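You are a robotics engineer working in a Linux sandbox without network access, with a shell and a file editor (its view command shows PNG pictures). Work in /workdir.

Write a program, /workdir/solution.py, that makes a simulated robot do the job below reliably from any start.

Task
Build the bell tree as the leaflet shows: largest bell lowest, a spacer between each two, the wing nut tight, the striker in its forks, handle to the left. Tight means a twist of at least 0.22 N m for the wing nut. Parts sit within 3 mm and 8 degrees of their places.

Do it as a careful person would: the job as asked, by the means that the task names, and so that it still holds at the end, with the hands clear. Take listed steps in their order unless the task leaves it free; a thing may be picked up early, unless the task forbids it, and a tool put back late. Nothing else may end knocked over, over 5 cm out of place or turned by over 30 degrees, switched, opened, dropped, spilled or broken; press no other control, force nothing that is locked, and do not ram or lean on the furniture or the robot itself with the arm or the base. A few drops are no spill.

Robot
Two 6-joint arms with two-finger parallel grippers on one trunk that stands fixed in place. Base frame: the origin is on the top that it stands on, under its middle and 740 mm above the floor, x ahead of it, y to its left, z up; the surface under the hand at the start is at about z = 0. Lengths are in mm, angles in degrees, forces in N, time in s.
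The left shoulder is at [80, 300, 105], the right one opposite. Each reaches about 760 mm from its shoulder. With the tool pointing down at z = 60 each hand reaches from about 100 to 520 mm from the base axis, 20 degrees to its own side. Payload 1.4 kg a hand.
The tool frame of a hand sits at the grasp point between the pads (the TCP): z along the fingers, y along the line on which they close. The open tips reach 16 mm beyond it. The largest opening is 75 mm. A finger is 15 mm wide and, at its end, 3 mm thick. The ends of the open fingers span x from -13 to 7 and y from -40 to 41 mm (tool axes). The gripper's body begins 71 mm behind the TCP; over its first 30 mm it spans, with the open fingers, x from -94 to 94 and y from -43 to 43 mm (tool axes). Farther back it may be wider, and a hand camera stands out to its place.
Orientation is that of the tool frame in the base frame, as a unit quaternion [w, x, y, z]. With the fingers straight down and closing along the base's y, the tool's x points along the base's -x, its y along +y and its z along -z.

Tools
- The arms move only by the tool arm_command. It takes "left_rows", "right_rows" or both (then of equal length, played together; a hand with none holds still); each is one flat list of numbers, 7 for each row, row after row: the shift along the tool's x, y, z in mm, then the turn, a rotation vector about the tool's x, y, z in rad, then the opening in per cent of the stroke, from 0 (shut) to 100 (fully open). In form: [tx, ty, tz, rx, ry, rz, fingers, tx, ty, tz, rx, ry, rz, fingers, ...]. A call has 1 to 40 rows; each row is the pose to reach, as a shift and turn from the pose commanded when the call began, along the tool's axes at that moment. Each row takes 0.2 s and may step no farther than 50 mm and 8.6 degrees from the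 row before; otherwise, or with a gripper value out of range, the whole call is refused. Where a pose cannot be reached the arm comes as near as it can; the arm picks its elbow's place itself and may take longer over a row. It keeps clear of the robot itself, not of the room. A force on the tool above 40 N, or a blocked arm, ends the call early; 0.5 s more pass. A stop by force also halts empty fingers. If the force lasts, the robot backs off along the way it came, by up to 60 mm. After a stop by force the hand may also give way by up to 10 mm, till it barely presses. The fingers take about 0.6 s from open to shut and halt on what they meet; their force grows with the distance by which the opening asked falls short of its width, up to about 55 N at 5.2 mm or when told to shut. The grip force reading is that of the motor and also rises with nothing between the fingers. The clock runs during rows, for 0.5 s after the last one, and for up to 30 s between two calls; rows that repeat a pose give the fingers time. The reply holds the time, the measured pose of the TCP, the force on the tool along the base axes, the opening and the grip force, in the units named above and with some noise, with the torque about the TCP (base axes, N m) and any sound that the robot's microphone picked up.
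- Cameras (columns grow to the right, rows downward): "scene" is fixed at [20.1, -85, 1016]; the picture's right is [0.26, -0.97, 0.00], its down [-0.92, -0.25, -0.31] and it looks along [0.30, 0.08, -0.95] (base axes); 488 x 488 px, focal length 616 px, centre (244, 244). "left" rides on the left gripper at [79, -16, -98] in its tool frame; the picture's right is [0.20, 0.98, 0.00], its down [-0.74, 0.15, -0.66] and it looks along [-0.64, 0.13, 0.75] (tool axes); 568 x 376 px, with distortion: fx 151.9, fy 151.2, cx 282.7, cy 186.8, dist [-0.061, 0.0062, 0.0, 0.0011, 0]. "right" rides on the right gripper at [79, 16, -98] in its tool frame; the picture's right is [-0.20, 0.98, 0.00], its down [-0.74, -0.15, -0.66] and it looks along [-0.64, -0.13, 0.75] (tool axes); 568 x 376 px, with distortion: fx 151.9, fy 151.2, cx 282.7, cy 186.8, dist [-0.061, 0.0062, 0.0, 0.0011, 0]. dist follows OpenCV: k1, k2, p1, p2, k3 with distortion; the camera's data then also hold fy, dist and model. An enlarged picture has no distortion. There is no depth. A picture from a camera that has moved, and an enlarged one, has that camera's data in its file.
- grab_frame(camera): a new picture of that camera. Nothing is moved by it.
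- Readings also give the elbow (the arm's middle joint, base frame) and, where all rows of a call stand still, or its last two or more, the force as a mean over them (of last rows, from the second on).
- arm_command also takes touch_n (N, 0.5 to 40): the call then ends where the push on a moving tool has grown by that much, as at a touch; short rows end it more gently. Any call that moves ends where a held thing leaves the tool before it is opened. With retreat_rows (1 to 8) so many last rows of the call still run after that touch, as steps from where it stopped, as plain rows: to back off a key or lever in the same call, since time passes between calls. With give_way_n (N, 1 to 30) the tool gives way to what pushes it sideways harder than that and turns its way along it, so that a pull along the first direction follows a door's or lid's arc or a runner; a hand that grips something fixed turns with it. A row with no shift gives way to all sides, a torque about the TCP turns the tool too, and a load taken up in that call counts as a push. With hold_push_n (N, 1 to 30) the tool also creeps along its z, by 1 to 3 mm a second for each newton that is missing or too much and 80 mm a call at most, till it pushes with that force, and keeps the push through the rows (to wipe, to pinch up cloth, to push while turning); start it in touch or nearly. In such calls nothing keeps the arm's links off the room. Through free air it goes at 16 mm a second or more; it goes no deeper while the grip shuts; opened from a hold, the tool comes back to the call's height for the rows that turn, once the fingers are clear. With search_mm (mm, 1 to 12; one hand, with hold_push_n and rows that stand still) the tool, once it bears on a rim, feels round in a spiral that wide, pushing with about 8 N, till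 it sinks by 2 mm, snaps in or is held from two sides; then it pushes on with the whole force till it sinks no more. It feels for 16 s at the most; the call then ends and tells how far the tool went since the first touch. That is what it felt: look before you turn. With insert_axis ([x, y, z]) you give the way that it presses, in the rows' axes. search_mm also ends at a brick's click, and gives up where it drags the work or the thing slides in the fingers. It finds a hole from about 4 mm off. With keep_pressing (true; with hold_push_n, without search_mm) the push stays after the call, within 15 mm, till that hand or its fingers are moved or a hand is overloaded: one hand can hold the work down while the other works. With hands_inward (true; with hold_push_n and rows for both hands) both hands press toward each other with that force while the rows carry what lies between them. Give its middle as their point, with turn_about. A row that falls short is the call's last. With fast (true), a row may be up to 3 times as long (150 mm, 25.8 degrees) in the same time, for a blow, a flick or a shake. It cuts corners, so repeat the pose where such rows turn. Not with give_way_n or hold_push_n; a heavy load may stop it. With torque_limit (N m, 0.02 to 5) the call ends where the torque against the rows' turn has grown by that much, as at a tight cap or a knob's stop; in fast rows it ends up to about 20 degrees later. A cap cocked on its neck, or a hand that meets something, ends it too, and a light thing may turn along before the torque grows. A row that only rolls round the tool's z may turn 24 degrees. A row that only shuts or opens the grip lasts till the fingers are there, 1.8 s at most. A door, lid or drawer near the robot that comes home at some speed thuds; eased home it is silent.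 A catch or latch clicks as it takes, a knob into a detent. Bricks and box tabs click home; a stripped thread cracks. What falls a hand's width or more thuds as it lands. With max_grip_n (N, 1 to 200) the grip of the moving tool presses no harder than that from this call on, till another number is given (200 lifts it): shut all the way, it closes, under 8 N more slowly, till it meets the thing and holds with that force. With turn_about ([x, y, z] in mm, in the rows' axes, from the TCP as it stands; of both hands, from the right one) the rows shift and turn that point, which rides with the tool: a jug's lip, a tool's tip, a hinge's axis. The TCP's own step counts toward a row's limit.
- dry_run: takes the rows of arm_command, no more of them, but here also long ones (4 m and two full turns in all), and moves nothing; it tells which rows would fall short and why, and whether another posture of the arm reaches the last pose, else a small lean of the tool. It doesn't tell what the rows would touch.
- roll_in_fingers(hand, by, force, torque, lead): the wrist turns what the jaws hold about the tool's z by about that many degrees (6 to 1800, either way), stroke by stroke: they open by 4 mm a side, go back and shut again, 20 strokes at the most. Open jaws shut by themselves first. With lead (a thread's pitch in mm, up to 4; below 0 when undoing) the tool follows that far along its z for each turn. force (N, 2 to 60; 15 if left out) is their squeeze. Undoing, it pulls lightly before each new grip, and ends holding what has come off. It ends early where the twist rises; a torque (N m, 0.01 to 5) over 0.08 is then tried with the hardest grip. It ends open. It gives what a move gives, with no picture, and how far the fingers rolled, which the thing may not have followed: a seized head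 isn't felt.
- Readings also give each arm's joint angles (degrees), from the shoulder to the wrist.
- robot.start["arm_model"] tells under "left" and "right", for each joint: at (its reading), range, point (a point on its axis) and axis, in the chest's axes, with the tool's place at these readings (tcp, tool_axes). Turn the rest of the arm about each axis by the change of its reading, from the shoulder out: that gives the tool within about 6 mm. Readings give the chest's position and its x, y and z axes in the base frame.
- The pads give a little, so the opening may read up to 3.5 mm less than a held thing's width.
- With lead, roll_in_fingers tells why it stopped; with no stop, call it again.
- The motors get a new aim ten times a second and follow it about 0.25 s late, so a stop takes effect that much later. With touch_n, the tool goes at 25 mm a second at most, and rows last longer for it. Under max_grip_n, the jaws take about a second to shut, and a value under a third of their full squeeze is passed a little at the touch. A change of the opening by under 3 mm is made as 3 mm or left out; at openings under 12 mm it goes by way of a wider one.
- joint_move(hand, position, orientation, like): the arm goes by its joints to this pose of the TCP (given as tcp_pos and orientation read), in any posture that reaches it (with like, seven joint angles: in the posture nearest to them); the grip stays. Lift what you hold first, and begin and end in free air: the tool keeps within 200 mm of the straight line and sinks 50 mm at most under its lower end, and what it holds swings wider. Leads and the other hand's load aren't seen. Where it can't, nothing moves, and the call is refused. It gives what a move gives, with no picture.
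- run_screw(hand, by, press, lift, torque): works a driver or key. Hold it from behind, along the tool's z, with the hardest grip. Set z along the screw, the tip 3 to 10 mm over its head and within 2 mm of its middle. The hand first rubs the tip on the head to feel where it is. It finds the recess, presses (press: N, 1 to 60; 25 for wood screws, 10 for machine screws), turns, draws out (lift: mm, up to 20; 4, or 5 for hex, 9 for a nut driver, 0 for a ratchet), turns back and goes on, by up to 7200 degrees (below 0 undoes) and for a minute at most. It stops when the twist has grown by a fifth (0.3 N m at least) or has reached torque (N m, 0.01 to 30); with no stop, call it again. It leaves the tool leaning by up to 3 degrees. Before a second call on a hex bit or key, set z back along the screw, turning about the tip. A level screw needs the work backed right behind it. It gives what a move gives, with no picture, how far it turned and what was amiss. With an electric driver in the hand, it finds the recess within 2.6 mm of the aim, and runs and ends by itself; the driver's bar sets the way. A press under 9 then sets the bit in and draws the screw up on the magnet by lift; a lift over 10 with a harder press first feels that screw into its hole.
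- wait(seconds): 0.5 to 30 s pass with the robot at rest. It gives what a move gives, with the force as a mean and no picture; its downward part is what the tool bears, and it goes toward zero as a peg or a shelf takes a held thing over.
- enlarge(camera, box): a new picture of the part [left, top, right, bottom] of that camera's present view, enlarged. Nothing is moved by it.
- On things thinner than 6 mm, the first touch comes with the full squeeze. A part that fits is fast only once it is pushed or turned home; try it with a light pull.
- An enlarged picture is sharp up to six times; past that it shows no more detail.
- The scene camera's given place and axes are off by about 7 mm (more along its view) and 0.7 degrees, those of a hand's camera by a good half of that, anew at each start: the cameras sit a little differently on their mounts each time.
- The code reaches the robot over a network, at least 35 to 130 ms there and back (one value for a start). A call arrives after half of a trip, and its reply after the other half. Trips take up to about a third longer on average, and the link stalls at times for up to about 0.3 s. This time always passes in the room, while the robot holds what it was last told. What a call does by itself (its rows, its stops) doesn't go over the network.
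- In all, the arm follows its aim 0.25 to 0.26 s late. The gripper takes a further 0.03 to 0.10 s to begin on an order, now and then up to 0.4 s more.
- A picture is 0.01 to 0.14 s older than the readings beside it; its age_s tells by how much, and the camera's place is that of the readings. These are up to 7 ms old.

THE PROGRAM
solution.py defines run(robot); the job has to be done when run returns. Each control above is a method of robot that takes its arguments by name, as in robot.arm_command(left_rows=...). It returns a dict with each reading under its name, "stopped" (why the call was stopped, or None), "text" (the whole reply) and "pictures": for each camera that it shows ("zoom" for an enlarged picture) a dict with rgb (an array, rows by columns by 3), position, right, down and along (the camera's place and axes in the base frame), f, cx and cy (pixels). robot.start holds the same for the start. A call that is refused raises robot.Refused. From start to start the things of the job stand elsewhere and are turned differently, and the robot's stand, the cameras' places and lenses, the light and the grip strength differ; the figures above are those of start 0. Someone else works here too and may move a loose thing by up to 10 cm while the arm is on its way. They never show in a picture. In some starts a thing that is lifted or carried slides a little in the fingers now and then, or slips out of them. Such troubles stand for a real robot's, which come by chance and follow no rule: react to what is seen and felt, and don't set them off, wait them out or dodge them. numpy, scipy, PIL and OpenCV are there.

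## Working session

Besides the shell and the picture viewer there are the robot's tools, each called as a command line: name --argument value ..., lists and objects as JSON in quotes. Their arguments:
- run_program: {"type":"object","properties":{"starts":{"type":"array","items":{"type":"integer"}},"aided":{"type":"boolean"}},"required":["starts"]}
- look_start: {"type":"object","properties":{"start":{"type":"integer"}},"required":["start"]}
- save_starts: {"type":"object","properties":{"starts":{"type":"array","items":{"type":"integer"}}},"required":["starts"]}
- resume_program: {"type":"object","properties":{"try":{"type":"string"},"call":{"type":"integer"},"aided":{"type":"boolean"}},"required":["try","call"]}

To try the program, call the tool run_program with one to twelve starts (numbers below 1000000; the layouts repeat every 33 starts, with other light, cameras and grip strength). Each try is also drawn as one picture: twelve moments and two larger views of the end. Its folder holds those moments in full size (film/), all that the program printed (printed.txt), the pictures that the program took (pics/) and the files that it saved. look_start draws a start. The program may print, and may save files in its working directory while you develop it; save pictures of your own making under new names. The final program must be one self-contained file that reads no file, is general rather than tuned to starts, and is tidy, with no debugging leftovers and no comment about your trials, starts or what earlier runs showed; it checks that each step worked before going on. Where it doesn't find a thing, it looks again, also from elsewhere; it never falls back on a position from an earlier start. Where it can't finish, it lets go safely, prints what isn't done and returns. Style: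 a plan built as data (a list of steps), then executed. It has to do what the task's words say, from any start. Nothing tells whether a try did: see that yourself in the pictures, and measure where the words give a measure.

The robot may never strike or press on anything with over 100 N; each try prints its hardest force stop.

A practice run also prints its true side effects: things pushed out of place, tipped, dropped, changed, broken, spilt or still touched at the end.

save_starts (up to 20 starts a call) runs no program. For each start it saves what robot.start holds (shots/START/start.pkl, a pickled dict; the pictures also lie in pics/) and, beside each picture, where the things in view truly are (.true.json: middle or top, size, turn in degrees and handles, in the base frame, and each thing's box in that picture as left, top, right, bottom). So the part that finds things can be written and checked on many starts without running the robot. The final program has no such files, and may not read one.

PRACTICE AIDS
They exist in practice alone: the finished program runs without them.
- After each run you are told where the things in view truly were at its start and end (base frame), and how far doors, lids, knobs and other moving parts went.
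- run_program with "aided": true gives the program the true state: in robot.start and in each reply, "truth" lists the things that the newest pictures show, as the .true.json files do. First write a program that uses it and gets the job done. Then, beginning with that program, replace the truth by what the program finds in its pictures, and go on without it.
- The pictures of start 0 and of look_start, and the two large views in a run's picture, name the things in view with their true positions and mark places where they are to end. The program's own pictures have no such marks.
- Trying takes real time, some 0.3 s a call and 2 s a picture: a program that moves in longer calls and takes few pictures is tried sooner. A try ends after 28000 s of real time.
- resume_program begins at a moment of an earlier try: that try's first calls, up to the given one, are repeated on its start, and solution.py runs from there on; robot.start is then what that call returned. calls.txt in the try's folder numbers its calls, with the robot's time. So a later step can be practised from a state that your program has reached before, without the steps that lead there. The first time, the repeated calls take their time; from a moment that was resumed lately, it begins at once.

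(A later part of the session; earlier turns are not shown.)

```bash
cd /workdir && cat src/f_plan.py src/g_things.py src/h_find.py
```

```text
# ---------------------------------------------------------------- keeping clear

def solid(pose, middle, half=(0, 0), height=(0, 0), radius=0.0):
    """An upright prism over a rectangle whose corners are rounded by a radius."""
    return np.r_[pose(np.r_[middle, 0])[:2], np.mean(height), cos(pose.yaw), sin(pose.yaw), half,
                 np.ptp(height) / 2, radius]


def gaps_to(solids, points):
    """The distance of each point to each solid."""
    d = points[..., None, :] - solids[:, :3]
    c, s = solids[:, 3], solids[:, 4]
    u = np.maximum(np.abs(d[..., 0] * c + d[..., 1] * s) - solids[:, 5], 0)
    v = np.maximum(np.abs(d[..., 1] * c - d[..., 0] * s) - solids[:, 6], 0)
    side, top = np.hypot(u, v) - solids[:, 8], np.abs(d[..., 2]) - solids[:, 7]
    return np.hypot(np.maximum(side, 0), np.maximum(top, 0)) + np.minimum(np.maximum(side, top), 0)


def robot_solids():
    origin = Pose()
    solids = [solid(origin, (0, 0), height=(0, 1100), radius=32), solid(origin, (0, 0), height=(0, 60), radius=58)]
    for hand in SIDE:
        foot = arm_base(hand)[:2]
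        solids += [solid(origin, foot, (40, 104), (0, 42)), solid(origin, foot, height=(0, 145), radius=52)]
    return solids


ROBOT_SOLIDS = robot_solids()
LOOSE_HEIGHT = 36.0
FENCE_MARGIN = 120.0
FINGER_BALLS = np.array([(2.5, 2, 13.5, 2.5), (-4, 2, 13.5, 2.5), (1, 3, 4, 4), (-12, 3, 4, 4), (-1, 4, -8, 6),
                         (-21, 4, -8, 6), (-5, 9, -27, 10), (-33, 9, -27, 10), (-9, 14, -54, 15), (-42, 14, -54, 15),
                         (-74, 14, -62, 15)])
BODY_BALLS = np.array([(x, y, -88, 19) for x in (-12, -44, -76) for y in (-46, -15, 15, 46)] +
                      [(x, 0, -74, 11) for x in range(-84, -10, 12)] + [(-44, 0, -122, 36), (-44, 0, -162, 38)])


def hand_balls(arm, opening):
    """Balls (x, y, z, radius) in the tool's frame that cover the gripper and its camera."""
    fingers = FINGER_BALLS + [0, opening / 2, 0, 0]
    eye = np.array([79.0, -16.0 * SIDE[arm.hand], -98.0])
    stalk = [(*(eye + ([-10, 0, -125] - eye) * share), 8) for share in (0.3, 0.5, 0.7)]
    return np.vstack([fingers, fingers * [1, -1, 1, 1], BODY_BALLS, [(*eye, 19)], stalk])


def link_balls(arm, q):
    shoulder, elbow, wrist, middle = arm_chain(arm.hand, q + arm.errors[:6])[0]
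    upper = [(*(shoulder + (elbow - shoulder) * share), 42) for share in (0.4, 0.6, 0.8, 1)]
    fore = [(*(elbow + (wrist - elbow) * share), 50) for share in (0.2, 0.4, 0.6, 0.8)]
    return np.array([*upper, *fore, (*wrist, 40), (*middle, 40)])


def carried(pose, balls):
    return np.c_[pose(balls[:, :3]), balls[:, 3]]


def ball_gap(a, b):
    return (np.linalg.norm(a[:, None, :3] - b[:, :3], axis=2) - a[:, 3:] - b[:, 3]).min()


class Space:
    """The room that an arm has, with its fingers at some opening and with what it holds.

    The hand keeps near the fence round the things of the job, since walls may stand beyond the table.
    """

    def __init__(self, arm, other, solids, fence, opening, load):
        self.arm, self.solids, self.fence = arm, np.array(solids + ROBOT_SOLIDS), fence
        self.hand = np.vstack([hand_balls(arm, opening), np.reshape(load, (-1, 4))])
        self.load_count = len(load)
        self.other = np.vstack([link_balls(other, other.q), carried(other.pose, hand_balls(other, other.opening))])
        self.other[:, 3] += 12

    def room(self, q, floor=LOOSE_HEIGHT):
        """The least gap between the arm at these readings and anything else.

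        The gap to the floor is left out for the fingers and their load where that floor is the table itself.
        """
        if joint_room(q) < 0.5:
            return -99.0
        links, hand = link_balls(self.arm, q), carried(self.arm.place(q), self.hand)
        balls = np.vstack([hand, links[1:]])
        low = balls if floor else hand[2 * len(FINGER_BALLS):len(hand) - self.load_count]
        outer = np.vstack([hand, links[-2:]])
        return min((gaps_to(self.solids, balls[:, :3]) - balls[:, 3:]).min(), ball_gap(balls, self.other),
                   ball_gap(hand, links[:3]), (low[:, 2] - low[:, 3]).min() - floor,
                   (inside_by(self.fence, outer[:, :2]) + FENCE_MARGIN - outer[:, 3]).min())

    def room_at(self, pose, spare=4.0):
        """The gap at a working pose; it counts only if the joints have some degrees to spare there."""
        q = self.arm.solve(pose)
        return self.room(q, 0) if joint_room(q) > spare else -99.0

    def passable(self, a, b, need):
        count = int(np.ceil(joint_distance(a, b) / 20)) + 1
        shares = sorted(np.arange(1, count) / count, key=lambda share: abs(share - 0.5))
        return all(self.room(q) > need(q) for q in (a + (b - a) * share for share in shares))

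    def route(self, goal, margin=22.0):
        """Joint readings that lead to a goal in the clear, by way of poses drawn at random where need be."""
        ends = [(self.arm.place(q).p, self.room(q)) for q in (self.arm.q, goal)]

        def need(q):
            p = self.arm.place(q).p
            return min(margin, *(room - 3 + 0.25 * size(p - end) for end, room in ends))

        nodes, blocked, clear = [self.arm.q, goal], set(), set()
        random = np.random.RandomState(0)
        for _ in range(5):
            cost = np.array([[joint_distance(a, b) + 80 for a in nodes] for b in nodes])
            while True:
                for i, j in blocked:
                    cost[i, j] = cost[j, i] = 0
                before = dijkstra(cost, indices=0, return_predecessors=True)[1]
                if before[1] < 0:
                    break
                path = [1]
                while path[0]:
                    path.insert(0, before[path[0]])
                for hop in sorted(set(zip(path, path[1:])) - clear):
                    if not self.passable(nodes[hop[0]], nodes[hop[1]], need):
                        blocked.add(hop)
                        break
                    clear.add(hop)
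                else:
                    return [nodes[i] for i in path[1:]]
            drawn = (self.detour(nodes[0], goal, random) for _ in range(400))
            nodes += itertools.islice((q for q in drawn if joint_room(q) > 3 and self.room(q) > need(q)), 20)
        return None

    def detour(self, a, b, random):
        pose = self.arm.place(a + (b - a) * np.clip(random.uniform(-0.3, 1.3), 0, 1))
        outward = unit((pose.p - arm_base(self.arm.hand)) * [1, 1, 0])
        shift = Z * random.uniform(10, 220) + outward * random.uniform(-130, 70) + random.normal(0, 20, 3)
        level = pose.towards(Pose(pose.p, aim(bearing(outward), 35)), random.uniform(0, 1))
        return self.arm.solve(level.shifted(shift))


def joint_distance(a, b):
    return size((a - b) * [8, 7, 7, 4, 3, 2])


# ---------------------------------------------------------------- the things of the job

class Part:
    """A loose part. Its frame has z along its bore; seat and top are where it bears and is borne on in the stack."""

    def __init__(self, kind, pose, width=0):
        self.kind, self.pose, self.width = kind, pose, width
        if kind == 'bell':
            self.shape, self.top = bell_shape(width), bell_height(width)
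            self.seat, self.neck = self.top - BELL_BORE_LENGTH, self.top - BOSS_HEIGHT
        elif kind == 'spacer':
            self.shape, self.seat, self.neck, self.top = spacer_shape(), 0.0, 0.0, SPACER_HEIGHT
        elif kind == 'nut':
            self.shape, self.seat, self.neck, self.top = nut_shape(), 0.0, 1.0, HUB_HEIGHT
        else:
            self.shape, self.seat, self.neck, self.top = striker_shape(), 0.0, 0.0, 0.0
        self.points = np.vstack([piece.points for piece in self.shape])

    def __str__(self):
        return f'{self.width} mm bell' if self.kind == 'bell' else self.kind

    @property
    def middle(self):
        return (self.points.min(0) + self.points.max(0)) / 2

    @property
    def upright(self):
        return self.pose.tilt < 45

    def world(self):
        return self.pose(self.points)

    def at(self, pose):
        moved = copy.copy(self)
        moved.pose = pose
        return moved

    def resting(self, spot, R):
        """The part with these axes and its middle over a spot of the table."""
        return self.at(Pose([*(spot[:2] - (R @ self.middle)[:2]), -(self.points @ R[2]).min()], R))

    def restings(self, spot, along=None):
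        """The ways in which the part may lie at a spot; a striker lies along a direction, if that is known."""
        if self.kind == 'striker':
            axes = [rot_z(yaw) for yaw in (range(0, 360, 30) if along is None else (along, along + 180))]
        elif self.kind == 'nut':
            axes = [rot_z(yaw) for yaw in range(0, 180, 30)] + [rot_z(yaw) @ rot_x(90) for yaw in range(0, 360, 30)]
        else:
            axes = [np.eye(3)] + [rot_z(yaw) @ rot_x(90) for yaw in range(0, 180, 30) if self.kind == 'spacer']
        return [self.resting(spot, R) for R in axes]

    def solids(self):
        if self.kind == 'bell' and self.pose.tilt < 10:
            foot, r = self.pose.p[2], self.width / 2
            rings = ((r, 0.45 * self.neck), (0.85 * r, 0.75 * self.neck), (0.6 * r, self.neck - 1), (BOSS_RADIUS, self.top))
            return [solid(self.pose, (0, 0), height=(foot, foot + top), radius=radius) for radius, top in rings]
        world = self.world()
        middle, sides, yaw = cv2.minAreaRect(np.float32(world[:, :2]))
        return [solid(Pose([*middle, 0], rot_z(yaw)), (0, 0), np.array(sides) / 2, (world[:, 2].min(), world[:, 2].max()))]

    def balls(self):
        """Balls in its own frame that cover it."""
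        if self.kind == 'bell':
            ring = lathe([(self.width / 2 - 9, 8)], 12)
            return np.vstack([np.c_[ring, np.full(len(ring), 10.0)], [(0, 0, self.top - 10, 14)]])
        if self.kind == 'striker':
            return np.array([(x, 0, 0, 9 if x < -40 or x > 75 else 5) for x in np.linspace(-81, 81, 15)])
        return np.array([(0, 0, self.top / 2, 10.5)] + [(x, 0, 15, 7) for x in (-15, 15) if self.kind == 'nut'])


class Stand:
    def __init__(self, pose):
        self.pose, self.stack = pose, []

    def level(self, count=None):
        """The height on which the next part will bear, or the one after so many."""
        return SLEEVE_TOP + sum(part.top - part.seat for part in self.stack[:count])

    def place_for(self, part, count=None):
        """A part's pose in the stand's frame as the next in the stack, or after so many."""
        return Pose(ROD + Z * (self.level(count) - part.seat))

    def shape(self):
        pieces = stand_shape(self.level())
        for count, part in enumerate(self.stack):
            place = self.place_for(part, count)
            pieces += [Piece(place(piece.points), 'any', 3 + count, 0.6)
                       for piece in part.shape if piece.layer == 0]
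        return pieces

    def solids(self, rod=True):
        """The stand's bodies; without the rod, only the parts that stand out from it are among them."""
        solids = [solid(self.pose, (0, 0), PLATE[:2], (0, PLATE[2])),
                  *(solid(self.pose, (x, FORK_Y), (4, 9), (0, FORK_TOP)) for x in (-FORK_X, FORK_X))]
        for count, part in enumerate(self.stack):
            part.pose = self.pose @ self.place_for(part, count)
            solids += part.solids()[:None if rod else 2] if part.kind == 'bell' else []
        return solids + rod * [solid(self.pose, ROD[:2], height=(0, self.level()), radius=BOSS_RADIUS),
                               solid(self.pose, ROD[:2], height=(0, ROD_TOP), radius=4)]


LEAFLET_SLOPE = 0.57
LEAFLET_CORNERS = np.vstack([block((-210, 210), (0, 193), [0]), block((-210, 210), [151], [265])])


def leaflet_solids(pose):
    """The leaflet's easel as steps; its frame lies under the middle of its front edge, with y to the back."""
    fronts = np.arange(0, 265, 53) * LEAFLET_SLOPE
    return [solid(pose, (0, (front + 200) / 2), (220, (200 - front) / 2), (0, front / LEAFLET_SLOPE + 56))
            for front in fronts]


# ---------------------------------------------------------------- finding things in a wide picture

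def hide_robot(view, arms):
    ball = unit(block(*[(-1, 0, 1)] * 3))
    bodies = [lathe([(55, 0), (55, 60)], 12), lathe([(30, 0), (30, 400)], 8)]
    for arm in arms:
        foot = arm_base(arm.hand)
        joints = [foot, *arm_chain(arm.hand, arm.q + arm.errors[:6])[0]]
        bodies += [block((-42, 42), (-102, 102), (-70, -62)) + foot, lathe([(48, -70), (48, 0)], 12, foot)]
        bodies += [np.vstack([a + 42 * ball, b + 42 * ball]) for a, b in zip(joints, joints[1:])]
        bodies += [arm.pose(body) for body in gripper_bodies(arm.opening)]
    for body in bodies:
        if view.depth(body).min() > -40:
            view.hide(body)
    return view


def surfaces(view):
    """Which pixels show the table, which something golden or red, and which stand out from what is around them."""
    rgb = cv2.GaussianBlur(view.rgb, (0, 0), 0.7) + 8
    logs = np.log(rgb)
    blue, green, light = logs[..., 2] - logs[..., 0], logs[..., 1] - logs[..., 0], np.log(rgb.mean(2))
    rays = view.rays(np.stack(np.meshgrid(*map(np.arange, view.shape[::-1])), -1))
    below = (rays[..., 2] < np.percentile(rays[..., 2], 40)) & (view.hidden == 0)
    bluest = below & (blue >= np.percentile(blue[below], 60))
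    local = light - cv2.medianBlur(np.uint8(light * 45), 25) / 45
    blue, green, light = (image - np.median(image[bluest]) for image in (blue, green, light))
    red = (green < -0.55) & (green < 0.62 * blue)
    return {'table': (blue > -0.2) & (light > -1.1), 'red': red, 'gold': (blue < -1.0) & ~red,
            'steel': (blue < -0.2) & (blue > -0.9) & (light > -0.8), 'pale': light > -0.3,
            'speck': np.abs(local) > 0.17}


def search(probes, xs, ys, yaws):
    """The pose on the table at which groups of points meet the most evidence, and its score.

    A probe is (points, weight, [(view, evidence)]); evidence runs from -1 to 1.
    """
    def scores(places, yaw):
        total = 0
        for points, weight, pictures in probes:
            world = np.float32(places[:, None] + points @ rot_z(yaw).T)
            found = sum(sample(evidence, view.project(world)) for view, evidence in pictures)
            total = total + weight * np.clip(found, -1, 1).mean(1)
        return total

    for _ in range(2):
        places = block(xs, ys, [0])
        table = np.array([scores(places, yaw) for yaw in yaws])
        i, j = np.unravel_index(table.argmax(), table.shape)
        pose = Pose(places[j], rot_z(yaws[i]))
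        xs, ys, yaws = (best + (values[1] - values[0]) * np.linspace(-1.2, 1.2, 9)
                        for best, values in zip((*pose.p[:2], pose.yaw), (xs, ys, yaws)))
    return pose, table.max()


def evidence(view, values):
    """A blurred picture of evidence, which is 0 where the view shows nothing."""
    image = cv2.GaussianBlur(np.float32(values), (0, 0), 1.5) * (view.hidden == 0)
    image[[0, -1]] = image[:, [0, -1]] = 0
    return view, image


def guess_stand(view):
    """The stand's pose, but for half a turn, or None."""
    seen = surfaces(view)
    plate = [evidence(view, np.where(seen['table'], -1, np.where(seen['gold'] | seen['red'], 0, 1 - 0.5 * seen['pale'])))]
    xs, ys = np.linspace(-70, 70, 4), np.linspace(-54, 54, 4)
    around = np.vstack([block(xs, (-88, 88), [5]), block((-105, 105), ys, [5])])
    x, y = view.pose.p[:2]
    pose, score = search([(block(xs, ys, [10]), 1, plate), (around, -1, plate)],
                         np.arange(70, x + 480, 15), np.arange(y - 480, y + 480, 15), np.arange(0, 180, 12))
    return pose if score > 1.2 else None


def guess_leaflet(views):
    """The leaflet's pose, by its print and by the free table before and beside it, or None."""
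    printed, table = [], []
    for view in views:
        seen = surfaces(view)
        specks = cv2.blur(np.float32(seen['speck'] & ~seen['table'] & (view.hidden == 0)), (15, 15))
        paper = cv2.blur(np.float32(seen['pale'] & ~seen['table']), (15, 15)) > 0.4
        printed.append(evidence(view, np.where(seen['table'], -1, np.where(paper & (specks > 0.03), 1, -0.2))))
        table.append(evidence(view, np.where(seen['table'], 1, -1)))
    xs = np.linspace(-190, 190, 7)
    face = block(xs, [0], np.linspace(30, 235, 4))
    ends = block((-240, 240), [0], (0, 30, 90, 150, 210))
    face[:, 1], ends[:, 1] = LEAFLET_SLOPE * face[:, 2], LEAFLET_SLOPE * ends[:, 2]
    pose, score = search([(face, 1.5, printed), (ends, -0.7, printed), (block(xs, [-18], [0]), 0.5, table),
                          (block(xs, [12], [8]), -0.5, table)],
                         np.arange(250, 750, 25), np.arange(-400, 450, 25), np.arange(-150, -9, 10))
    return pose if score > 1.2 else None


def guess_nut(view, spot, doubt):
    """The nut near a spot, upright and on its side, by its upper faces, which mirror the ceiling."""
    def mirrored(points):
        return np.vstack([points, np.array(points) * [-1, 1, 1]])

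    ridge = np.array([(10, 0, 15), (13, 0, 19.3), (16, 0, 21), (19, 0, 21)])
    upright = (lathe([(6.2, HUB_HEIGHT)], 10), mirrored(ridge),
               np.vstack([mirrored(ridge + 5 * Y), mirrored(ridge - 5 * Y), block((-4, 4), (-11, 11), [HUB_HEIGHT])]))
    lying = (block((-3, 0, 3), [8], (2, 6, 10)), mirrored([(12, 1.7, 7), (13, 1.7, 13), (18, 1.7, 14), (16, 1.7, 19), (19, 1.7, 19)]),
             mirrored([(8, 1.7, 19), (12, 1.7, 24), (18, 1.7, 24), (24, 1.7, 20), (24, 1.7, 13), (19, 1.7, 7), (14, 1.7, 1)]))
    steel = [evidence(view, np.where(surfaces(view)['steel'], 1, -1))]
    guesses, reach = [], np.arange(-doubt, doubt + 1, 2.0)
    for R, (hub, wings, around), period in ((np.eye(3), upright, 180), (rot_x(90), lying, 360)):
        nut = Part('nut', Pose()).resting(np.zeros(3), R)
        pose, score = search([(nut.pose(hub), 0.4, steel), (nut.pose(wings), 0.6, steel), (nut.pose(around), -0.6, steel)],
                             spot[0] + reach, spot[1] + reach, np.arange(0, period, 10))
        guesses += [nut.at(pose @ nut.pose)] * bool(score > 0.5)
    return guesses


def blobs(mask):
    """The middle, length, width and direction of each patch of a map, in cells."""
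    for contour in cv2.findContours(np.uint8(mask), cv2.RETR_EXTERNAL, cv2.CHAIN_APPROX_SIMPLE)[0]:
        middle, (a, b), angle = cv2.minAreaRect(contour)
        yield np.array(middle), max(a, b) + 1, min(a, b) + 1, angle + 90 * (b > a)


def guess_parts(view, kind):
    """For each patch that may be a part of some kind, the ways in which it may lie there."""
    seen, cell = surfaces(view), 2.0
    corner = view.pose.p[:2] - 560
    plane = np.stack(np.meshgrid(*[np.arange(0, 1120, cell)] * 2), -1) + corner
    points = np.dstack([plane, np.full(plane.shape[:2], 7.0)])
    pixels = view.project(points)
    known = view.shown(pixels) & (view.depth(points) > 30) & (plane[..., 0] > 30)
    known &= np.linalg.norm(plane - view.pose.p[:2], axis=2) < min(560, 2.2 * view.pose.p[2])
    wanted = {'bell': seen['gold'], 'spacer': seen['red'], 'striker': ~seen['table'], 'nut': ~seen['table'] | seen['speck']}
    mask = np.uint8((sample(np.float32(wanted[kind]), pixels) > 0.4) & known)
    mask = cv2.morphologyEx(mask, cv2.MORPH_CLOSE, np.ones((5, 5)))
    table = np.float32(sample(np.float32(seen['table']), pixels) > 0.5) * known

    def free_around(middle, radius):
        return sample(table, lathe([(radius / cell, 0)], 24)[None, :, :2] + middle).mean()

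    guesses = []
    if kind == 'bell':
        outlines = cv2.findContours(mask, cv2.RETR_EXTERNAL, cv2.CHAIN_APPROX_SIMPLE)[0]
        room = cv2.distanceTransform(cv2.drawContours(mask, outlines, -1, 1, -1), cv2.DIST_L2, 5) * cell
        for _ in range(12):
            _, radius, _, middle = cv2.minMaxLoc(room)
            cv2.circle(room, middle, int((radius + 15) / cell), 0, -1)
            if 18 < radius < 60 and free_around(np.array(middle), radius + 14) > 0.15:
                widths = sorted(BELL_WIDTHS, key=lambda width: abs(width - 2 * radius - 4))
                guesses.append([Part(kind, Pose([*(corner + np.array(middle) * cell), 0]), width) for width in widths])
        return guesses
    (shortest, longest), widest = {'spacer': ((12, 42), 30), 'nut': ((14, 75), 50), 'striker': ((135, 220), 45)}[kind]
    for middle, length, width, angle in sorted(blobs(mask), key=lambda blob: -blob[1] * blob[2]):
        if shortest < length * cell < longest and 6 < width * cell < widest:
            if kind == 'spacer' or free_around(middle, length * cell / 2 + 10) > 0.4:
                guesses.append(Part(kind, Pose()).restings(corner + middle * cell, angle))
    return guesses
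```

```bash
cd /workdir && cat src/i_bench.py
```

```text
# ---------------------------------------------------------------- the bench: what is where, and the way there

KIT = [('bell', width) for width in BELL_WIDTHS] + [('spacer', 0)] * 5 + [('nut', 0), ('striker', 0)]
ROD_TIP = ROD + Z * ROD_TOP
STAND_MARKS = np.vstack([block((-85, 85), (-68, 68), [7]), block([0], [ROD[1]], (60, 120, ROD_TOP))])


def level(pose):
    return Pose([*pose.p[:2], 0], rot_z(pose.yaw))


def adjust(sightings):
    """Fit the arms' errors to their sightings (arm, readings, pose from the tool) of the stand.

    Gives the errors by arm, the stand's pose and the worst misfit.
    """
    arms, mark = list(dict.fromkeys(arm for arm, _, _ in sightings)), ROD + Z * 120
    homes = {arm: Pose([380, 290 * SIDE[arm.hand], 80], DOWN) for arm in arms}

    def unpack(x):
        return dict(zip(arms, np.split(x[3:], len(arms)))), Pose([*x[:2], 0], rot_z(x[2]))

    def misses(x):
        (errors, stand), out = unpack(x), []
        for arm, q, seen in sightings:
            found = true_pose(arm.hand, q, errors[arm]) @ seen
            out += [(found(mark) - stand(mark)) / 1.2, turn_of(found.R @ stand.R.T) / 0.3]
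        for arm, home in homes.items():
            at_home = true_pose(arm.hand, joints_for(arm.hand, home), errors[arm])
            out += [errors[arm] / ERROR_SIZES, (at_home.p - home.p) / 4]
        return np.concatenate(out)

    arm, q, seen = sightings[-1]
    last = arm.place(q) @ seen
    result = least_squares(misses, np.concatenate([last.p[:2], [last.yaw], *(arm.errors for arm in arms)]))
    return *unpack(result.x), np.abs(result.fun[:6 * len(sightings)]).max()


class Bench:
    def __init__(self, robot):
        self.robot = robot
        self.arms = [Arm(robot, hand) for hand in SIDE]
        self.posts = [p for arm in self.arms for p in (arm.pose.p, arm_base(arm.hand))]
        self.leaflet, self.stand, self.parts, self.fitted = None, None, [], []
        self.random = np.random.RandomState(0)

    def other(self, arm):
        return next(other for other in self.arms if other is not arm)

    def solids(self, but=None, rod=True):
        solids = self.stand.solids(rod) if self.stand else [solid(Pose(), (400, 0), (900, 900), (0, ROD_TOP))]
        solids += leaflet_solids(self.leaflet) if self.leaflet else []
        return solids + [body for part in self.parts + self.fitted
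                         if part is not but and part not in self.stand.stack for body in part.solids()]

    def fence(self):
        return cv2.convexHull(np.float32(self.posts)[:, :2].copy())[:, 0]

    def space(self, arm, opening=None, but=None, load=(), other=None, rod=True):
        opening = max(arm.opening, arm.asked_opening) if opening is None else opening
        return Space(arm, other or self.other(arm), self.solids(but, rod), self.fence(), opening, load)

    @contextlib.contextmanager
    def supposing(self, part, pose):
        before, part.pose = part.pose, pose
        yield
        part.pose = before

    def travel(self, arm, pose, within=None):
        goal = arm.solve(pose)
        load = carried(arm.held, arm.part.balls()) if arm.part else ()
        route = self.space(arm, load=load).route(goal) if joint_room(goal) > 0 else None
        if route is None:
            raise Trouble(f'the {arm.hand} arm finds no clear way')
        if not arm.follow([q for q in route[:-1] for _ in range(2)] + route[-1:], hold=2):
            raise Trouble(f'the {arm.hand} arm was stopped on its way')
        if within:
            arm.settle(pose, within)

    def park(self, arm):
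        if pose_gap(arm.pose, parking(arm)) > 40:
            self.travel(arm, parking(arm))

    def look(self, arm, points, margin=1.15):
        return hide_robot(arm.look(points, margin), self.arms)

    def overview(self, arm):
        return hide_robot(arm.picture(), self.arms)

    def clarity(self, arm, sees, pose, points):
        """How well the camera would show some points from a pose of the hand, from 0 to 1."""
        eye = pose(arm.mount.p)
        distance = np.linalg.norm(points - eye, axis=1)
        clear = sees(pose.inverse()(points)) & (eye[2] - points[:, 2] > 0.45 * distance * (points[:, 2] < 40))
        if self.leaflet:
            line = points[:, None] + (eye - points[:, None]) * np.array([0.1, 0.25, 0.45, 0.7])[:, None]
            clear &= gaps_to(np.array(leaflet_solids(self.leaflet)), line).min((1, 2)) > 0
        return clear * np.clip(1.6 - distance / 400, 0, 1)

    def vantage(self, arm, points, weights=None, used=()):
        """A pose from which the camera shows the points well and that is unlike those used, and its merit."""
        weights = np.ones(len(points)) if weights is None else weights
        weights = weights / weights.sum()
        space, sees, best = self.space(arm, other=parked(self.other(arm))), arm.sight(arm.opening), (None, 0.0)
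        for target in points[self.random.choice(len(points), 400, p=weights)]:
            heading = bearing(target - arm_base(arm.hand)) + self.random.normal(0, 45)
            back, aside, height, lean = self.random.uniform([-40, -60, 110, 0], [260, 60, 300, 45])
            pose = Pose([*target[:2], height] - rot_z(heading) @ [back, aside, 0], aim(heading, lean))
            q = arm.solve(pose)
            if joint_room(q) > 4 and space.room(q) > (25 if arm.calibrated else 50):
                novelty = min([size(q - before) for before in used] + [45]) / 45
                merit = self.clarity(arm, sees, pose, points) @ weights * (0.5 + 0.5 * novelty)
                best = max(best, (pose, merit), key=lambda choice: choice[1])
        return best

    def view_from(self, arm, points, used):
        pose, merit = self.vantage(arm, points, used=used)
        if merit < 0.15:
            raise Trouble(f'the {arm.hand} camera gets no view of the stand')
        self.park(self.other(arm))
        self.travel(arm, pose)
        used.append(arm.q)

    def raise_hands(self):
        for arm in self.arms:
            if arm.pose.p[2] < 220:
                path = arm.line(arm.pose, arm.pose.shifted(30 * Z)) or [arm.q]
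                arm.follow(path + [path[-1] - [0, 28, 0, 0, 0, 0]])
            if not arm.follow([arm.solve(parking(arm))], hold=2):
                raise Trouble(f'the {arm.hand} arm does not come up')
            arm.grip(STROKE)

    def find_leaflet(self, views):
        """Set the leaflet's pose from pictures of the hands and a new one of the scene."""
        shape = self.robot.start['pictures']['scene']['rgb'].shape
        scene = self.robot.enlarge(camera='scene', box=[0, 0, *shape[1::-1]])['pictures']['zoom']
        self.leaflet = guess_leaflet([hide_robot(View(scene), self.arms), *views]) or self.leaflet
        self.posts += list(self.leaflet(block((-210, 210), [-20], [0]))) if self.leaflet else []

    def fit_stand(self, arm, guesses, doubt):
        """The stand as an arm's camera shows it near one of some poses, or None."""
        shape = (self.stand or Stand(Pose())).shape()
        view = self.look(arm, np.vstack([pose(STAND_MARKS) for pose in guesses]), 1.1 + doubt / 100)
        if arm.part:
            view.hide((arm.pose @ arm.held)(arm.part.points), 4)
        fits, slack = [], [doubt] * 3 + [min(doubt / 6, 5)] * 3
        for guess in guesses:
            pose = slide_outline(view, shape[:1], guess, doubt * view.f / max(view.depth(guess.p), 100))
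            pose = fit_outline([view], [piece for piece in shape if piece.layer < 3], pose, slack, anchor=(0, 0, 20),
                               reaches=(12, 8, 6, 4, 3)).pose
            fits.append(fit_outline([view], shape, pose, slack, anchor=(0, 0, 20), reaches=(6, 4, 3, 2, 2)))
        best = max(fits, key=lambda fit: fit.count)
        return best if best.support > 0.66 and best.count > 60 and best.pose.tilt < 12 else None

    def sight_stand(self, arm):
        """The stand's pose as an arm sees it, where it was or anywhere in view; None if it is not seen."""
        fit = None
        for doubt in (10, 30) if arm.calibrated else (20, 60):
            fit = fit or self.stand and self.fit_stand(arm, [self.stand.pose], doubt)
        guess = None if fit else guess_stand(self.overview(arm))
        if guess:
            fit = self.fit_stand(arm, [guess @ Pose(R=rot_z(yaw)) for yaw in (-4, 4, 176, 184)], 20)
        if not fit:
            return None
        self.stand = self.stand or Stand(Pose())
        self.stand.pose = level(fit.pose)
        self.posts += list(self.stand.pose(STAND_MARKS[:4]))
        return fit.pose

    def find_stand(self):
        self.find_leaflet([self.overview(arm) for arm in self.arms])
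        for inward, arm in itertools.product((30, 0, 55, -12), self.arms):
            pose = parking(arm).turned(rot_z(-inward * SIDE[arm.hand]), arm_base(arm.hand))
            if self.space(arm).room_at(pose) > 30:
                self.travel(arm, pose)
                if self.leaflet is None:
                    self.find_leaflet([self.overview(arm)])
                found = self.sight_stand(arm)
                if found:
                    return
                self.park(arm)
        raise Trouble('the stand is not found')

    def learn(self, sightings):
        """Take on the arms' errors and the stand's pose from some sightings, if these agree."""
        errors, pose, misfit = adjust(sightings)
        if misfit < 5:
            self.stand.pose = pose
            for arm in errors:
                arm.errors = errors[arm]
        return misfit < 5

    def calibrate(self, arm):
        """Learn where an arm's camera and fingers truly are, from its fingertips and five views of the stand."""
        sightings, used, tips = [], [], False
        while len(sightings) < 5 and len(used) < 11:
            self.view_from(arm, self.stand.pose(STAND_MARKS), used)
            tips = tips or arm.find_fingertips()
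            seen = tips and self.sight_stand(arm)
            if seen:
                sightings.append((arm, arm.q, arm.pose.inverse() @ seen))
                sightings = sightings if self.learn(sightings) else sightings[-1:]
        arm.calibrated = len(sightings) >= 4
        return sightings * arm.calibrated

    def calibrate_arms(self):
        sightings, places = [], []
        for arm in sorted(self.arms, key=lambda arm: -size(arm_base(arm.hand) - self.stand.pose.p)):
            with contextlib.suppress(Trouble):
                sightings += self.calibrate(arm)
                places += [self.stand.pose] * arm.calibrated
        if not places:
            raise Trouble('neither camera shows the stand well enough')
        if len(places) == 2 and pose_gap(*places) < 22:
            self.learn(sightings)

    def workers(self):
        return [arm for arm in self.arms if arm.calibrated]

    def inspect(self, arm, guesses, doubt):
        """Which of some guessed parts an arm's camera shows, up to doubt mm from its place, or None."""
        first = guesses[0]
        around = block(*[(-doubt, doubt)] * 2, [0])
        view = self.look(arm, (np.vstack([part.pose(part.points[::9]) for part in guesses])[:, None] + around).reshape(-1, 3))
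        distance = size(first.pose(first.middle) - view.pose.p)
        for part in self.parts + self.fitted:
            if size(part.pose.p - first.pose.p) > 25 and size(part.pose(part.middle) - view.pose.p) < distance:
                view.hide(part.pose(part.points))
        return recognise(view, guesses, doubt)

    def sight_held(self, arm):
        """Set a held part's pose in the hand by a picture; tells whether the picture shows it."""
        view = self.look(arm, arm.load().world(), 1.3)
        view.pose = arm.mount
        fit = refit(view, arm.part.at(arm.held), (2.5, 0.5, 2.5, 1.5, 5, 1.5), arm.grasp.point)
        if fit.support > 0.6:
            arm.held = fit.pose
        return fit.support > 0.6

    def sight_near(self, arm, points):
        """The stand's pose as an arm sees it from near by, with a close look at some points of it; or None."""
        pose = self.stand.pose
        views = [self.look(arm, pose(STAND_MARKS), 1.2), self.look(arm, pose(points), 1.4)]
        for view in views if arm.part else []:
            hide_part(view, arm.load(), 3)
        fit = fit_near(views, self.stand)
        if fit.support < 0.62 or fit.count < 50:
            return None
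        self.stand.pose = level(fit.pose)
        return fit.pose

    def sight_fitted(self, arm, part, places, slack, support=0.55):
        """The pose at which an arm sees a part that should be near one of some places in the stand's frame; or None."""
        points = np.vstack([place(part.points) for place in places])
        stand = self.sight_near(arm, points) or self.sight_stand(arm)
        if stand is None:
            return None
        view = self.look(arm, stand(points), 1.3)
        view.pose = stand.inverse() @ view.pose
        plain = copy.copy(part)
        plain.shape = [Piece(piece.points, 'any' if part.kind == 'bell' else piece.edge) for piece in part.shape if piece.layer == 0]
        fit, place = max(((refit(view, plain.at(place), slack, part.middle), place) for place in places),
                         key=lambda pair: pair[0].support)
        near = size(fit.pose(part.middle) - place(part.middle)) < 1.5 * max(slack[:3]) + 0.5
        return stand @ fit.pose if fit.support > support and fit.count > 20 and near else None

    def missing(self):
        kit = list(KIT)
        for part in self.parts + self.fitted:
            if (part.kind, part.width) in kit:
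                kit.remove((part.kind, part.width))
        return kit

    def scan(self, arm):
        """Add to the known parts the missing ones that an arm's camera shows."""
        view = self.overview(arm)
        for piece in self.stand.shape():
            view.hide(self.stand.pose(piece.points), 3)
        if self.leaflet:
            view.hide(self.leaflet(LEAFLET_CORNERS), 1)
        for kind in ('bell', 'striker', 'spacer', 'nut'):
            for part in self.parts + self.fitted:
                view.hide(part.pose(part.points), 3)
            for guesses in guess_parts(view, kind)[:8 if kind != 'nut' else 4] if kind in dict(self.missing()) else []:
                part = self.inspect(arm, guesses, 12) if kind in dict(self.missing()) else None
                if part and all(size(part.pose(part.middle) - known.pose(known.middle)) > 17 for known in self.parts):
                    self.parts = [known for known in self.parts if kind == 'spacer' or str(known) != str(part)] + [part]
                    self.posts += [part.pose(end) for end in (part.points.min(0), part.points.max(0))]
        return view

    def survey(self, near=None, enough=None):
        """Look about from one place after another till no part is missing, beginning near a point."""
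        enough = enough or (lambda: not self.missing())
        cells = block(np.arange(80, 800, 40), np.arange(-620, 540, 40), [0])
        cells = cells[np.min([np.linalg.norm(cells - arm_base(hand), axis=1) for hand in SIDE], 0) < 760]
        if self.leaflet:
            local = self.leaflet.inverse()(cells)
            cells = cells[local[:, 1] < np.where(np.abs(local[:, 0]) < 220, 0, 130)]
        distance = np.linalg.norm(cells - (self.stand.pose.p if near is None else near), axis=1)
        weights = np.exp(-(distance / (380 if near is None else 120)) ** 2) + 0.01
        views, used = [], {arm: [] for arm in self.arms}
        while not enough() and len(views) < 14:
            arm, (pose, merit) = max(((arm, self.vantage(arm, cells, weights, used[arm])) for arm in self.workers()),
                                     key=lambda choice: choice[1][1])
            if pose is None:
                break
            self.park(self.other(arm))
            self.travel(arm, pose)
            used[arm].append(arm.q)
            views.append(self.scan(arm))
            weights = weights * (1 - 0.92 * self.clarity(arm, arm.sight(arm.opening), arm.pose, cells))
        return views

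    def find_parts(self):
        self.find_leaflet(self.survey())


def parking(arm):
    return Pose(arm_base(arm.hand) + [210, 0, 165], aim(0, 30))


def parked(arm):
    """The arm as it will stand when it is out of the way."""
    ghost = copy.copy(arm)
    ghost.q = arm.solve(parking(arm))
    return ghost


def fit_near(views, stand):
    pose, shape = stand.pose, stand.shape()
    slack, anchor = (6, 6, 6, 0.7, 0.7, 2), ROD + 90 * Z
    start = slide_outline(views[0], shape, pose, 12 * views[0].f / size(pose(anchor) - views[0].pose.p))
    rough = fit_outline(views[:1], shape, Pose(start(anchor) - pose.R @ anchor, pose.R), slack, pose, anchor, (9, 6, 4, 3))
    return fit_outline(views, shape, rough.pose, slack, pose, anchor, (8, 5, 3, 2, 2))


def hide_part(view, part, margin=2):
    for piece in part.shape:
        view.hide(part.pose(piece.points), margin)


def coarse_copy(view, part):
    span = size(np.ptp(view.project(part.world()), axis=0))
    return view.shrunk(max(span / (110 if part.kind in ('nut', 'spacer') else 250), 1))


def refit(view, part, slack, anchor):
    """Fit a part that is known to be near its pose."""
    rough = fit_outline([coarse_copy(view, part)], part.shape, part.pose, slack, anchor=anchor, reaches=(12, 8, 5, 3, 2.5))
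    return fit_outline([view], part.shape, rough.pose, slack, part.pose, anchor, reaches=(5, 3, 2, 2))


def fit_resting(view, coarse, part, doubt):
    """Fit a part that rests on the table up to doubt mm from its place, first in a coarser copy of the view."""
    middle, eye = part.pose(part.middle), view.pose.p
    outer = [piece for piece in part.shape if piece.layer == 0]
    start, reaches = part.pose, (4, 3, 2)
    if doubt:
        slid = slide_outline(coarse, outer, part.pose, doubt * coarse.f / view.depth(middle))(part.middle)
        start = part.pose.shifted(eye + (slid - eye) * (middle - eye)[2] / min((slid - eye)[2], -1.0) - middle)
        reaches = (14, 9, 6, 4, 2.5)
    rough = fit_outline([coarse], part.shape, start, resting_slack(part), anchor=part.middle, reaches=reaches)
    return fit_outline([view], part.shape, rough.pose, resting_slack(part), start, part.middle, reaches=(5, 3, 2, 2))


def resting_slack(part):
    tilt = 0.7 if part.upright else 3.0
    return 8, 8, 4, tilt, tilt, 0.01 if part.upright and part.kind in ('bell', 'spacer') else 15.0


def recognise(view, guesses, doubt):
    """The guessed part whose outline a picture shows best, at its fitted pose; None if it shows none."""
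    first = guesses[0]
    coarse = coarse_copy(view, first)
    if first.kind == 'nut':
        guesses, doubt = guess_nut(view, first.pose(first.middle), doubt + 6), 0
    best, best_merit = None, 0.0
    for part in guesses:
        fit = fit_resting(view, coarse, part, doubt)
        whole = view.within(view.project(fit.pose(part.points))).mean()
        pieces = np.mean([fit.shares.get(piece, 0) for piece in part.shape if piece.layer == 0][:1 if part.kind == 'bell' else 3])
        lifted = abs(fit.pose(part.middle)[2] - part.pose(part.middle)[2])
        merit = (fit.support + pieces) / 2 * min(fit.count / 25, 1) * whole - lifted / 80
        if merit > best_merit:
            best, best_merit = part.at(fit.pose), merit
        if merit > 0.9:
            break
    if best_merit < 0.66:
        return None
    return best.at(best.pose @ Pose(R=rot_z(180))) if best.kind == 'nut' and best.pose.R[:, 0] @ first.pose.R[:, 0] < 0 else best
```

```bash
cd /workdir && cat src/j_ways.py src/z_run.py
```

```text
# ---------------------------------------------------------------- ways to take a part and to bring it somewhere

HOVER = 45.0
NUT_START = 174.0
STRIKER_PLACE = np.array([-7.5, FORK_Y, FORK_FLOOR + 2.5])
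PAD = np.array([(x, 0, z) for z in np.arange(-8, 16.1, 0.5) for x in np.linspace(5, -6.1 - 0.89 * (16 - z), 24)])


def pinch(point, depth, heading, lean):
    """The tool's pose with a point between the middles of the pads, and their lowest corner depth mm under it."""
    R = aim(heading, lean)
    pad = PAD @ R.T
    chord = pad[np.abs(pad[:, 2] - pad[:, 2].min() - depth) < 0.5]
    return Pose(point - (chord.min(0) + chord.max(0)) / 2, R)


def heading_of(tool):
    return bearing(tool.R[:, 1]) - 90


class Grasp:
    """A way for an arm to take a part: by a point of it where it has some width, at a turn from its own direction."""

    def __init__(self, arm, point, depth, width, turned, lean):
        self.arm, self.point, self.depth, self.width, self.turned, self.lean = arm, point, depth, width, turned, lean
        self.opening = width + 19

    def pose(self, part):
        facing = part.pose.yaw if part.upright else bearing(part.pose.R[:, 2])
        return pinch(part.pose(self.point), self.depth, facing + self.turned, self.lean)

    def held(self, part):
        return self.pose(part).inverse() @ part.pose


def all_grasps(arm, part):
    turns, leans = (0, 180), (-30, -15, 0, 15, 25, 30, 35, 40, 45, 50, 55)
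    if part.kind == 'striker':
        holds, leans = [(x * X, 5.5, 15 if x < -45 else 5) for x in (-76, -58, 0, 15, 62)], (-25, -10, 5, 20, 35)
    elif not part.upright:
        holds, leans = [(16.5 * Z, 6.5, 42) if part.kind == 'nut' else (5 * Z, 5, 19)], (-40, -32, 34, 42)
    elif part.kind == 'nut':
        holds = [(5.5 * Z, 3.5, 2 * HUB_RADIUS)]
    else:
        holds, turns = [((part.neck + 4.5) * Z, 3, 2 * SPACER_RADIUS)], range(0, 360, 15)
    return [Grasp(arm, *hold, turned, lean) for hold in holds for turned in turns for lean in leans]


def on_rod(stand, part, held, heading, height):
    """The tool's pose, at a heading, with the part that it holds round the rod and its seat at a height."""
    tool = Pose(ROD + Z * (height - part.seat)) @ held.inverse()
    return stand @ tool.turned(rot_z(heading - stand.yaw - heading_of(tool)), ROD)


def in_forks(stand, held, roll, above=0.0):
    return stand @ Pose(STRIKER_PLACE + above * Z, rot_x(roll)) @ held.inverse()


def ease(space, poses, least=5.0):
    """How well an arm can take some poses, by the room and by the joints' freedom; None where it cannot."""
    room, spare = 14.0, 18.0
    for pose in poses:
        room = min(room, space.room_at(pose, 2.5 if space.arm.part else 5))
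        if room < least:
            return None
        spare = min(spare, joint_room(space.arm.solve(pose)))
    return room + 0.5 * spare


def best_of(choices):
    """The best of some (merit, choice), leaving out those without a merit; (None, None) if none is left."""
    return max((pair for pair in choices if pair[0] is not None), key=lambda pair: pair[0], default=(None, None))


def longest_run(values, good):
    runs = [list(run) for passes, run in itertools.groupby(values, good) if passes]
    return max(runs, key=len, default=[])


class Planner:
    """Chooses grasps and places by the room that the arms have. Nothing moves here."""

    def __init__(self, bench):
        self.bench = bench
        self.failures = []

    def space(self, arm, opening, **options):
        """An arm's room. A hand that already holds a part may use up the allowance for its sitting askew."""
        space = self.bench.space(arm, opening, other=parked(self.bench.other(arm)), **options)
        space.hand[:, 3] -= 3 * bool(arm.part)
        return space

    def headings(self, arm, step):
        outward = bearing(self.bench.stand.pose(ROD) - arm_base(arm.hand))
        return outward + step * np.arange(-(100 // step), 100 // step + 1)

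    def grasps(self, part):
        """The grasps for which there is room, with their merits, the best first."""
        found, others = [], np.array(self.bench.solids(but=part))
        for arm in self.bench.workers():
            spaces = {}
            for grasp in all_grasps(arm, part):
                if grasp.opening not in spaces:
                    spaces[grasp.opening] = self.space(arm, grasp.opening, but=part)
                pose = grasp.pose(part)
                merit = ease(spaces[grasp.opening], [pose, pose.shifted(HOVER * Z), pose.shifted(HOVER / 2 * Z)])
                if merit is not None:
                    sight = np.linspace(pose(arm.mount.p) + HOVER * Z, part.pose(grasp.point), 9)
                    merit += min(gaps_to(others, sight).min(), 8)
                    merit -= max(size(pose.p - arm_base(arm.hand)) - 450, 0) / 50
                    merit -= sum(8 * np.exp(-(pose_gap(pose, failed) / 30) ** 2) for failed in self.failures)
                    found.append((merit, grasp))
        return sorted(found, key=lambda pair: -pair[0])

    def rod_way(self, arm, part, held, opening):
        """The merit and (heading, drop) of the best way to let a held part down the rod."""
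        stand = self.bench.stand
        tight, roomy = self.space(arm, opening - 19, but=part), self.space(arm, opening, but=part, rod=False)

        def poses(heading, drop):
            heights = stand.level() + drop, ROD_TOP + part.seat + 22, (stand.level() + ROD_TOP) / 2
            return [on_rod(stand.pose, part, held, heading, height) for height in heights]

        headings = self.headings(arm, 10)
        for drop in (3, 6, 10, 15, 20, 26, 32, 39):
            merit, heading = best_of((ease(roomy, poses(heading, drop)), heading) for heading in headings
                                     if tight.room_at(poses(heading, drop)[0], 1) > 4.5)
            if merit is not None:
                return merit - 0.3 * drop, (heading, drop)
        return None, None

    def nut_way(self, arm, part, held, opening):
        """The merit and (first heading, last heading) of the best way to start a held nut on the thread."""
        space, stand = self.space(arm, opening, but=part, rod=False), self.bench.stand.pose
        arc = longest_run(self.headings(arm, 10), lambda heading: ease(
            space, [on_rod(stand, part, held, heading, height) for height in (NUT_START - 8, ROD_TOP + 22)]))
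        return (min(len(arc), 11) * 2.0, (arc[-1], max(arc[0], arc[-1] - 120))) if len(arc) > 5 else (None, None)

    def fork_way(self, arm, part, held, opening):
        """The merit and the roll of the best way to lay the held striker in its forks."""
        space, stand = self.space(arm, opening - 9, but=part), self.bench.stand.pose
        ways = [(ease(space, [in_forks(stand, held, roll, above) for above in (0, 20, HOVER)]), roll)
                for roll in range(-50, 51, 10)]
        return best_of((merit and merit - abs(roll) / 10, roll) for merit, roll in ways)

    def way(self, arm, part, held, opening):
        return {'nut': self.nut_way, 'striker': self.fork_way}.get(part.kind, self.rod_way)(arm, part, held, opening)

    def direct(self, part, known):
        """The merit and the best grasp with which a part can go straight to its place; known keeps the ways."""
        choices = []
        for merit, grasp in self.grasps(part) if part.upright else []:
            key = grasp.arm, grasp.lean, grasp.point[0], grasp.turned * (part.kind == 'striker')
            if key not in known:
                known[key] = self.way(grasp.arm, part, grasp.held(part), grasp.opening)[0]
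            choices.append((known[key] and merit + known[key], grasp))
        return best_of(choices)

    def free_spots(self, part):
        """Free spots of the table, those first that are handy to the arm that is nearest to the stand."""
        bench = self.bench
        spots = block(np.arange(120, 620, 30), np.arange(-480, 481, 30), [10])
        room = gaps_to(np.array(bench.solids(but=part) + ROBOT_SOLIDS), spots).min(1) - max(part.width, 40) / 2
        foot = min((arm_base(arm.hand) for arm in bench.workers()), key=lambda foot: size(foot - bench.stand.pose(ROD)))
        merit = (np.minimum(room, 50) - np.abs(np.linalg.norm((spots - foot)[:, :2], axis=1) - 330) / 3
                 - np.linalg.norm(spots - part.pose.p, axis=1) / 10)
        usable = (room > 18) & (inside_by(bench.fence(), spots[:, :2]) > 15)
        return spots[usable][np.argsort(-merit[usable])]

    def table_ways(self, arm, part, held, opening):
        """The tool's poses at which a held part can be set down upright, with the part as it will then rest."""
        space = self.space(arm, opening, but=part, load=carried(held, part.balls()))
        leans = sorted(range(-42, 56, 2), key=lambda lean: Pose(R=aim(0, lean) @ held.R).tilt)
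        leans = [lean for lean in leans if Pose(R=aim(0, lean) @ held.R).tilt < (1.5 if part.upright else 17)] or leans[:1]
        for spot in self.free_spots(part)[:60:2]:
            for aside in (0, 45, -45, 90, -90):
                for lean in leans[::3]:
                    R = aim(bearing(spot - arm_base(arm.hand)) + aside, lean) @ held.R
                    tool = part.resting(spot, R).pose @ held.inverse()
                    tool = tool.shifted(max(1.5 - tool(PAD)[:, 2].min(), 0) * Z)
                    if Pose(R=R).tilt < 20 and ease(space, [tool, tool.shifted(HOVER * Z)], 8):
                        yield tool, part.resting(spot, swing(R[:, 2], Z) @ R)
                        break

    def table_way(self, arm, part, held, opening, known):
        """Where to set a held part down so that it can then go straight to its place: (tool's pose, part) or None."""
        for tool, lying in itertools.islice(self.table_ways(arm, part, held, opening), 25):
            with self.bench.supposing(part, lying.pose):
                if self.direct(part, known)[1]:
                    return tool, lying
        return None

    def detour(self, part, known):
        """A grasp and a way to set a part down where it can be taken better; (None, None) if there is none."""
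        tried = set()
        for _, grasp in self.grasps(part):
            key = grasp.arm, grasp.lean, grasp.point[0], grasp.turned * (part.kind == 'striker' or not part.upright)
            if key not in tried and len(tried) < 12:
                tried.add(key)
                way = self.table_way(grasp.arm, part, grasp.held(part), grasp.opening, known)
                if way:
                    return grasp, way
        return None, None

    def drag_way(self, bell):
        """An arm, its pose with the shut fingertips in a far bell's bore, and the shift that brings the bell nearer."""
        ways = []
        for arm in self.bench.workers():
            space = self.space(arm, 0, but=bell)
            outward = bearing(bell.pose.p - arm_base(arm.hand))
            others = np.array(self.bench.solids(but=bell))
            for lean, roll in itertools.product((45, 50, 55, 60, 65, 70), (-90, -60, -45, 45, 60, 90)):
                R = aim(outward, lean) @ rot_z(roll)
                tip = np.vstack([finger_section(0, side, 16) for side in (1, -1)]) @ R.T
                tool = Pose(bell.pose(bell.top * Z) - tip[tip[:, 2] < tip[:, 2].min() + 1.5].mean(0), R)
                for aside, length in itertools.product((0, 25, -25, 50, -50), (80, 55)):
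                    shift = rot_z(outward + aside) @ X * -length
                    path = bell.pose(10 * Z) + np.linspace(0, 1, 5)[:, None] * shift
                    if gaps_to(others, path).min() > bell.width / 2 + 4:
                        merit = ease(space, [tool, tool.shifted(25 * Z), tool.shifted(shift)])
                        ways.append((merit and merit - lean / 5 + length * cos(aside) / 10, (arm, tool, shift)))
        return best_of(ways)[1]

    def turning_way(self, part):
        """The arm, its lean and its range of headings that give the longest strokes at the nut."""
        ways, nut = [], self.bench.stand.pose(ROD + Z * (THREAD_FOOT + 8))
        for arm, lean in itertools.product(self.bench.workers(), (25, 30, 35, 40, 45, 50)):
            space = self.space(arm, 62, but=part, rod=False)
            arc = longest_run(self.headings(arm, 4), lambda heading: ease(
                space, [pinch(nut + Z * rise, 5, heading, lean) for rise in (0, 8)], 8))
            if arc:
                ways.append((min(arc[-1] - arc[0], 116) - abs(lean - 30) / 4, (arm, lean, arc[0], arc[-1])))
        return best_of(ways)[1]
# ---------------------------------------------------------------- the plan

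Step = collections.namedtuple('Step', 'words action arguments', defaults=[()])
ATTEMPTS = 6


def make_plan(job):
    bench = job.bench
    plan = [Step('raise the hands', bench.raise_hands),
            Step('find the stand', bench.find_stand),
            Step('learn where the hands truly are', bench.calibrate_arms),
            Step('find the parts', bench.find_parts)]
    for width in BELL_WIDTHS:
        plan.append(Step(f'put the {width} mm bell on the rod', job.stack, ('bell', width)))
        if width != BELL_WIDTHS[-1]:
            plan.append(Step(f'put a spacer on the {width} mm bell', job.stack, ('spacer', 0)))
    return plan + [Step('start the wing nut on the thread', job.start_nut),
                   Step('turn the wing nut tight', job.tighten_nut),
                   Step('lay the striker in its forks', job.lay_striker),
                   Step('take the hands away', job.clear_hands)]


def carry_out(job, step, troubles):
    """Try a step till it has worked; gives None, or what stood in its way the last time."""
    for _ in range(ATTEMPTS):
        try:
            step.action(*step.arguments)
            return None
        except troubles as trouble:
            reason = str(trouble)
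        with contextlib.suppress(*troubles):
            job.recover()
    return reason


def run(robot):
    job, troubles = Job(robot), (Trouble, robot.Refused)
    plan = make_plan(job)
    for number, step in enumerate(plan):
        reason = carry_out(job, step, troubles)
        if reason:
            print(f'Stopped: {reason}. Not done: ' + '; '.join(left.words for left in plan[number:]) + '.')
            return
    print('The bell tree is built.')
```

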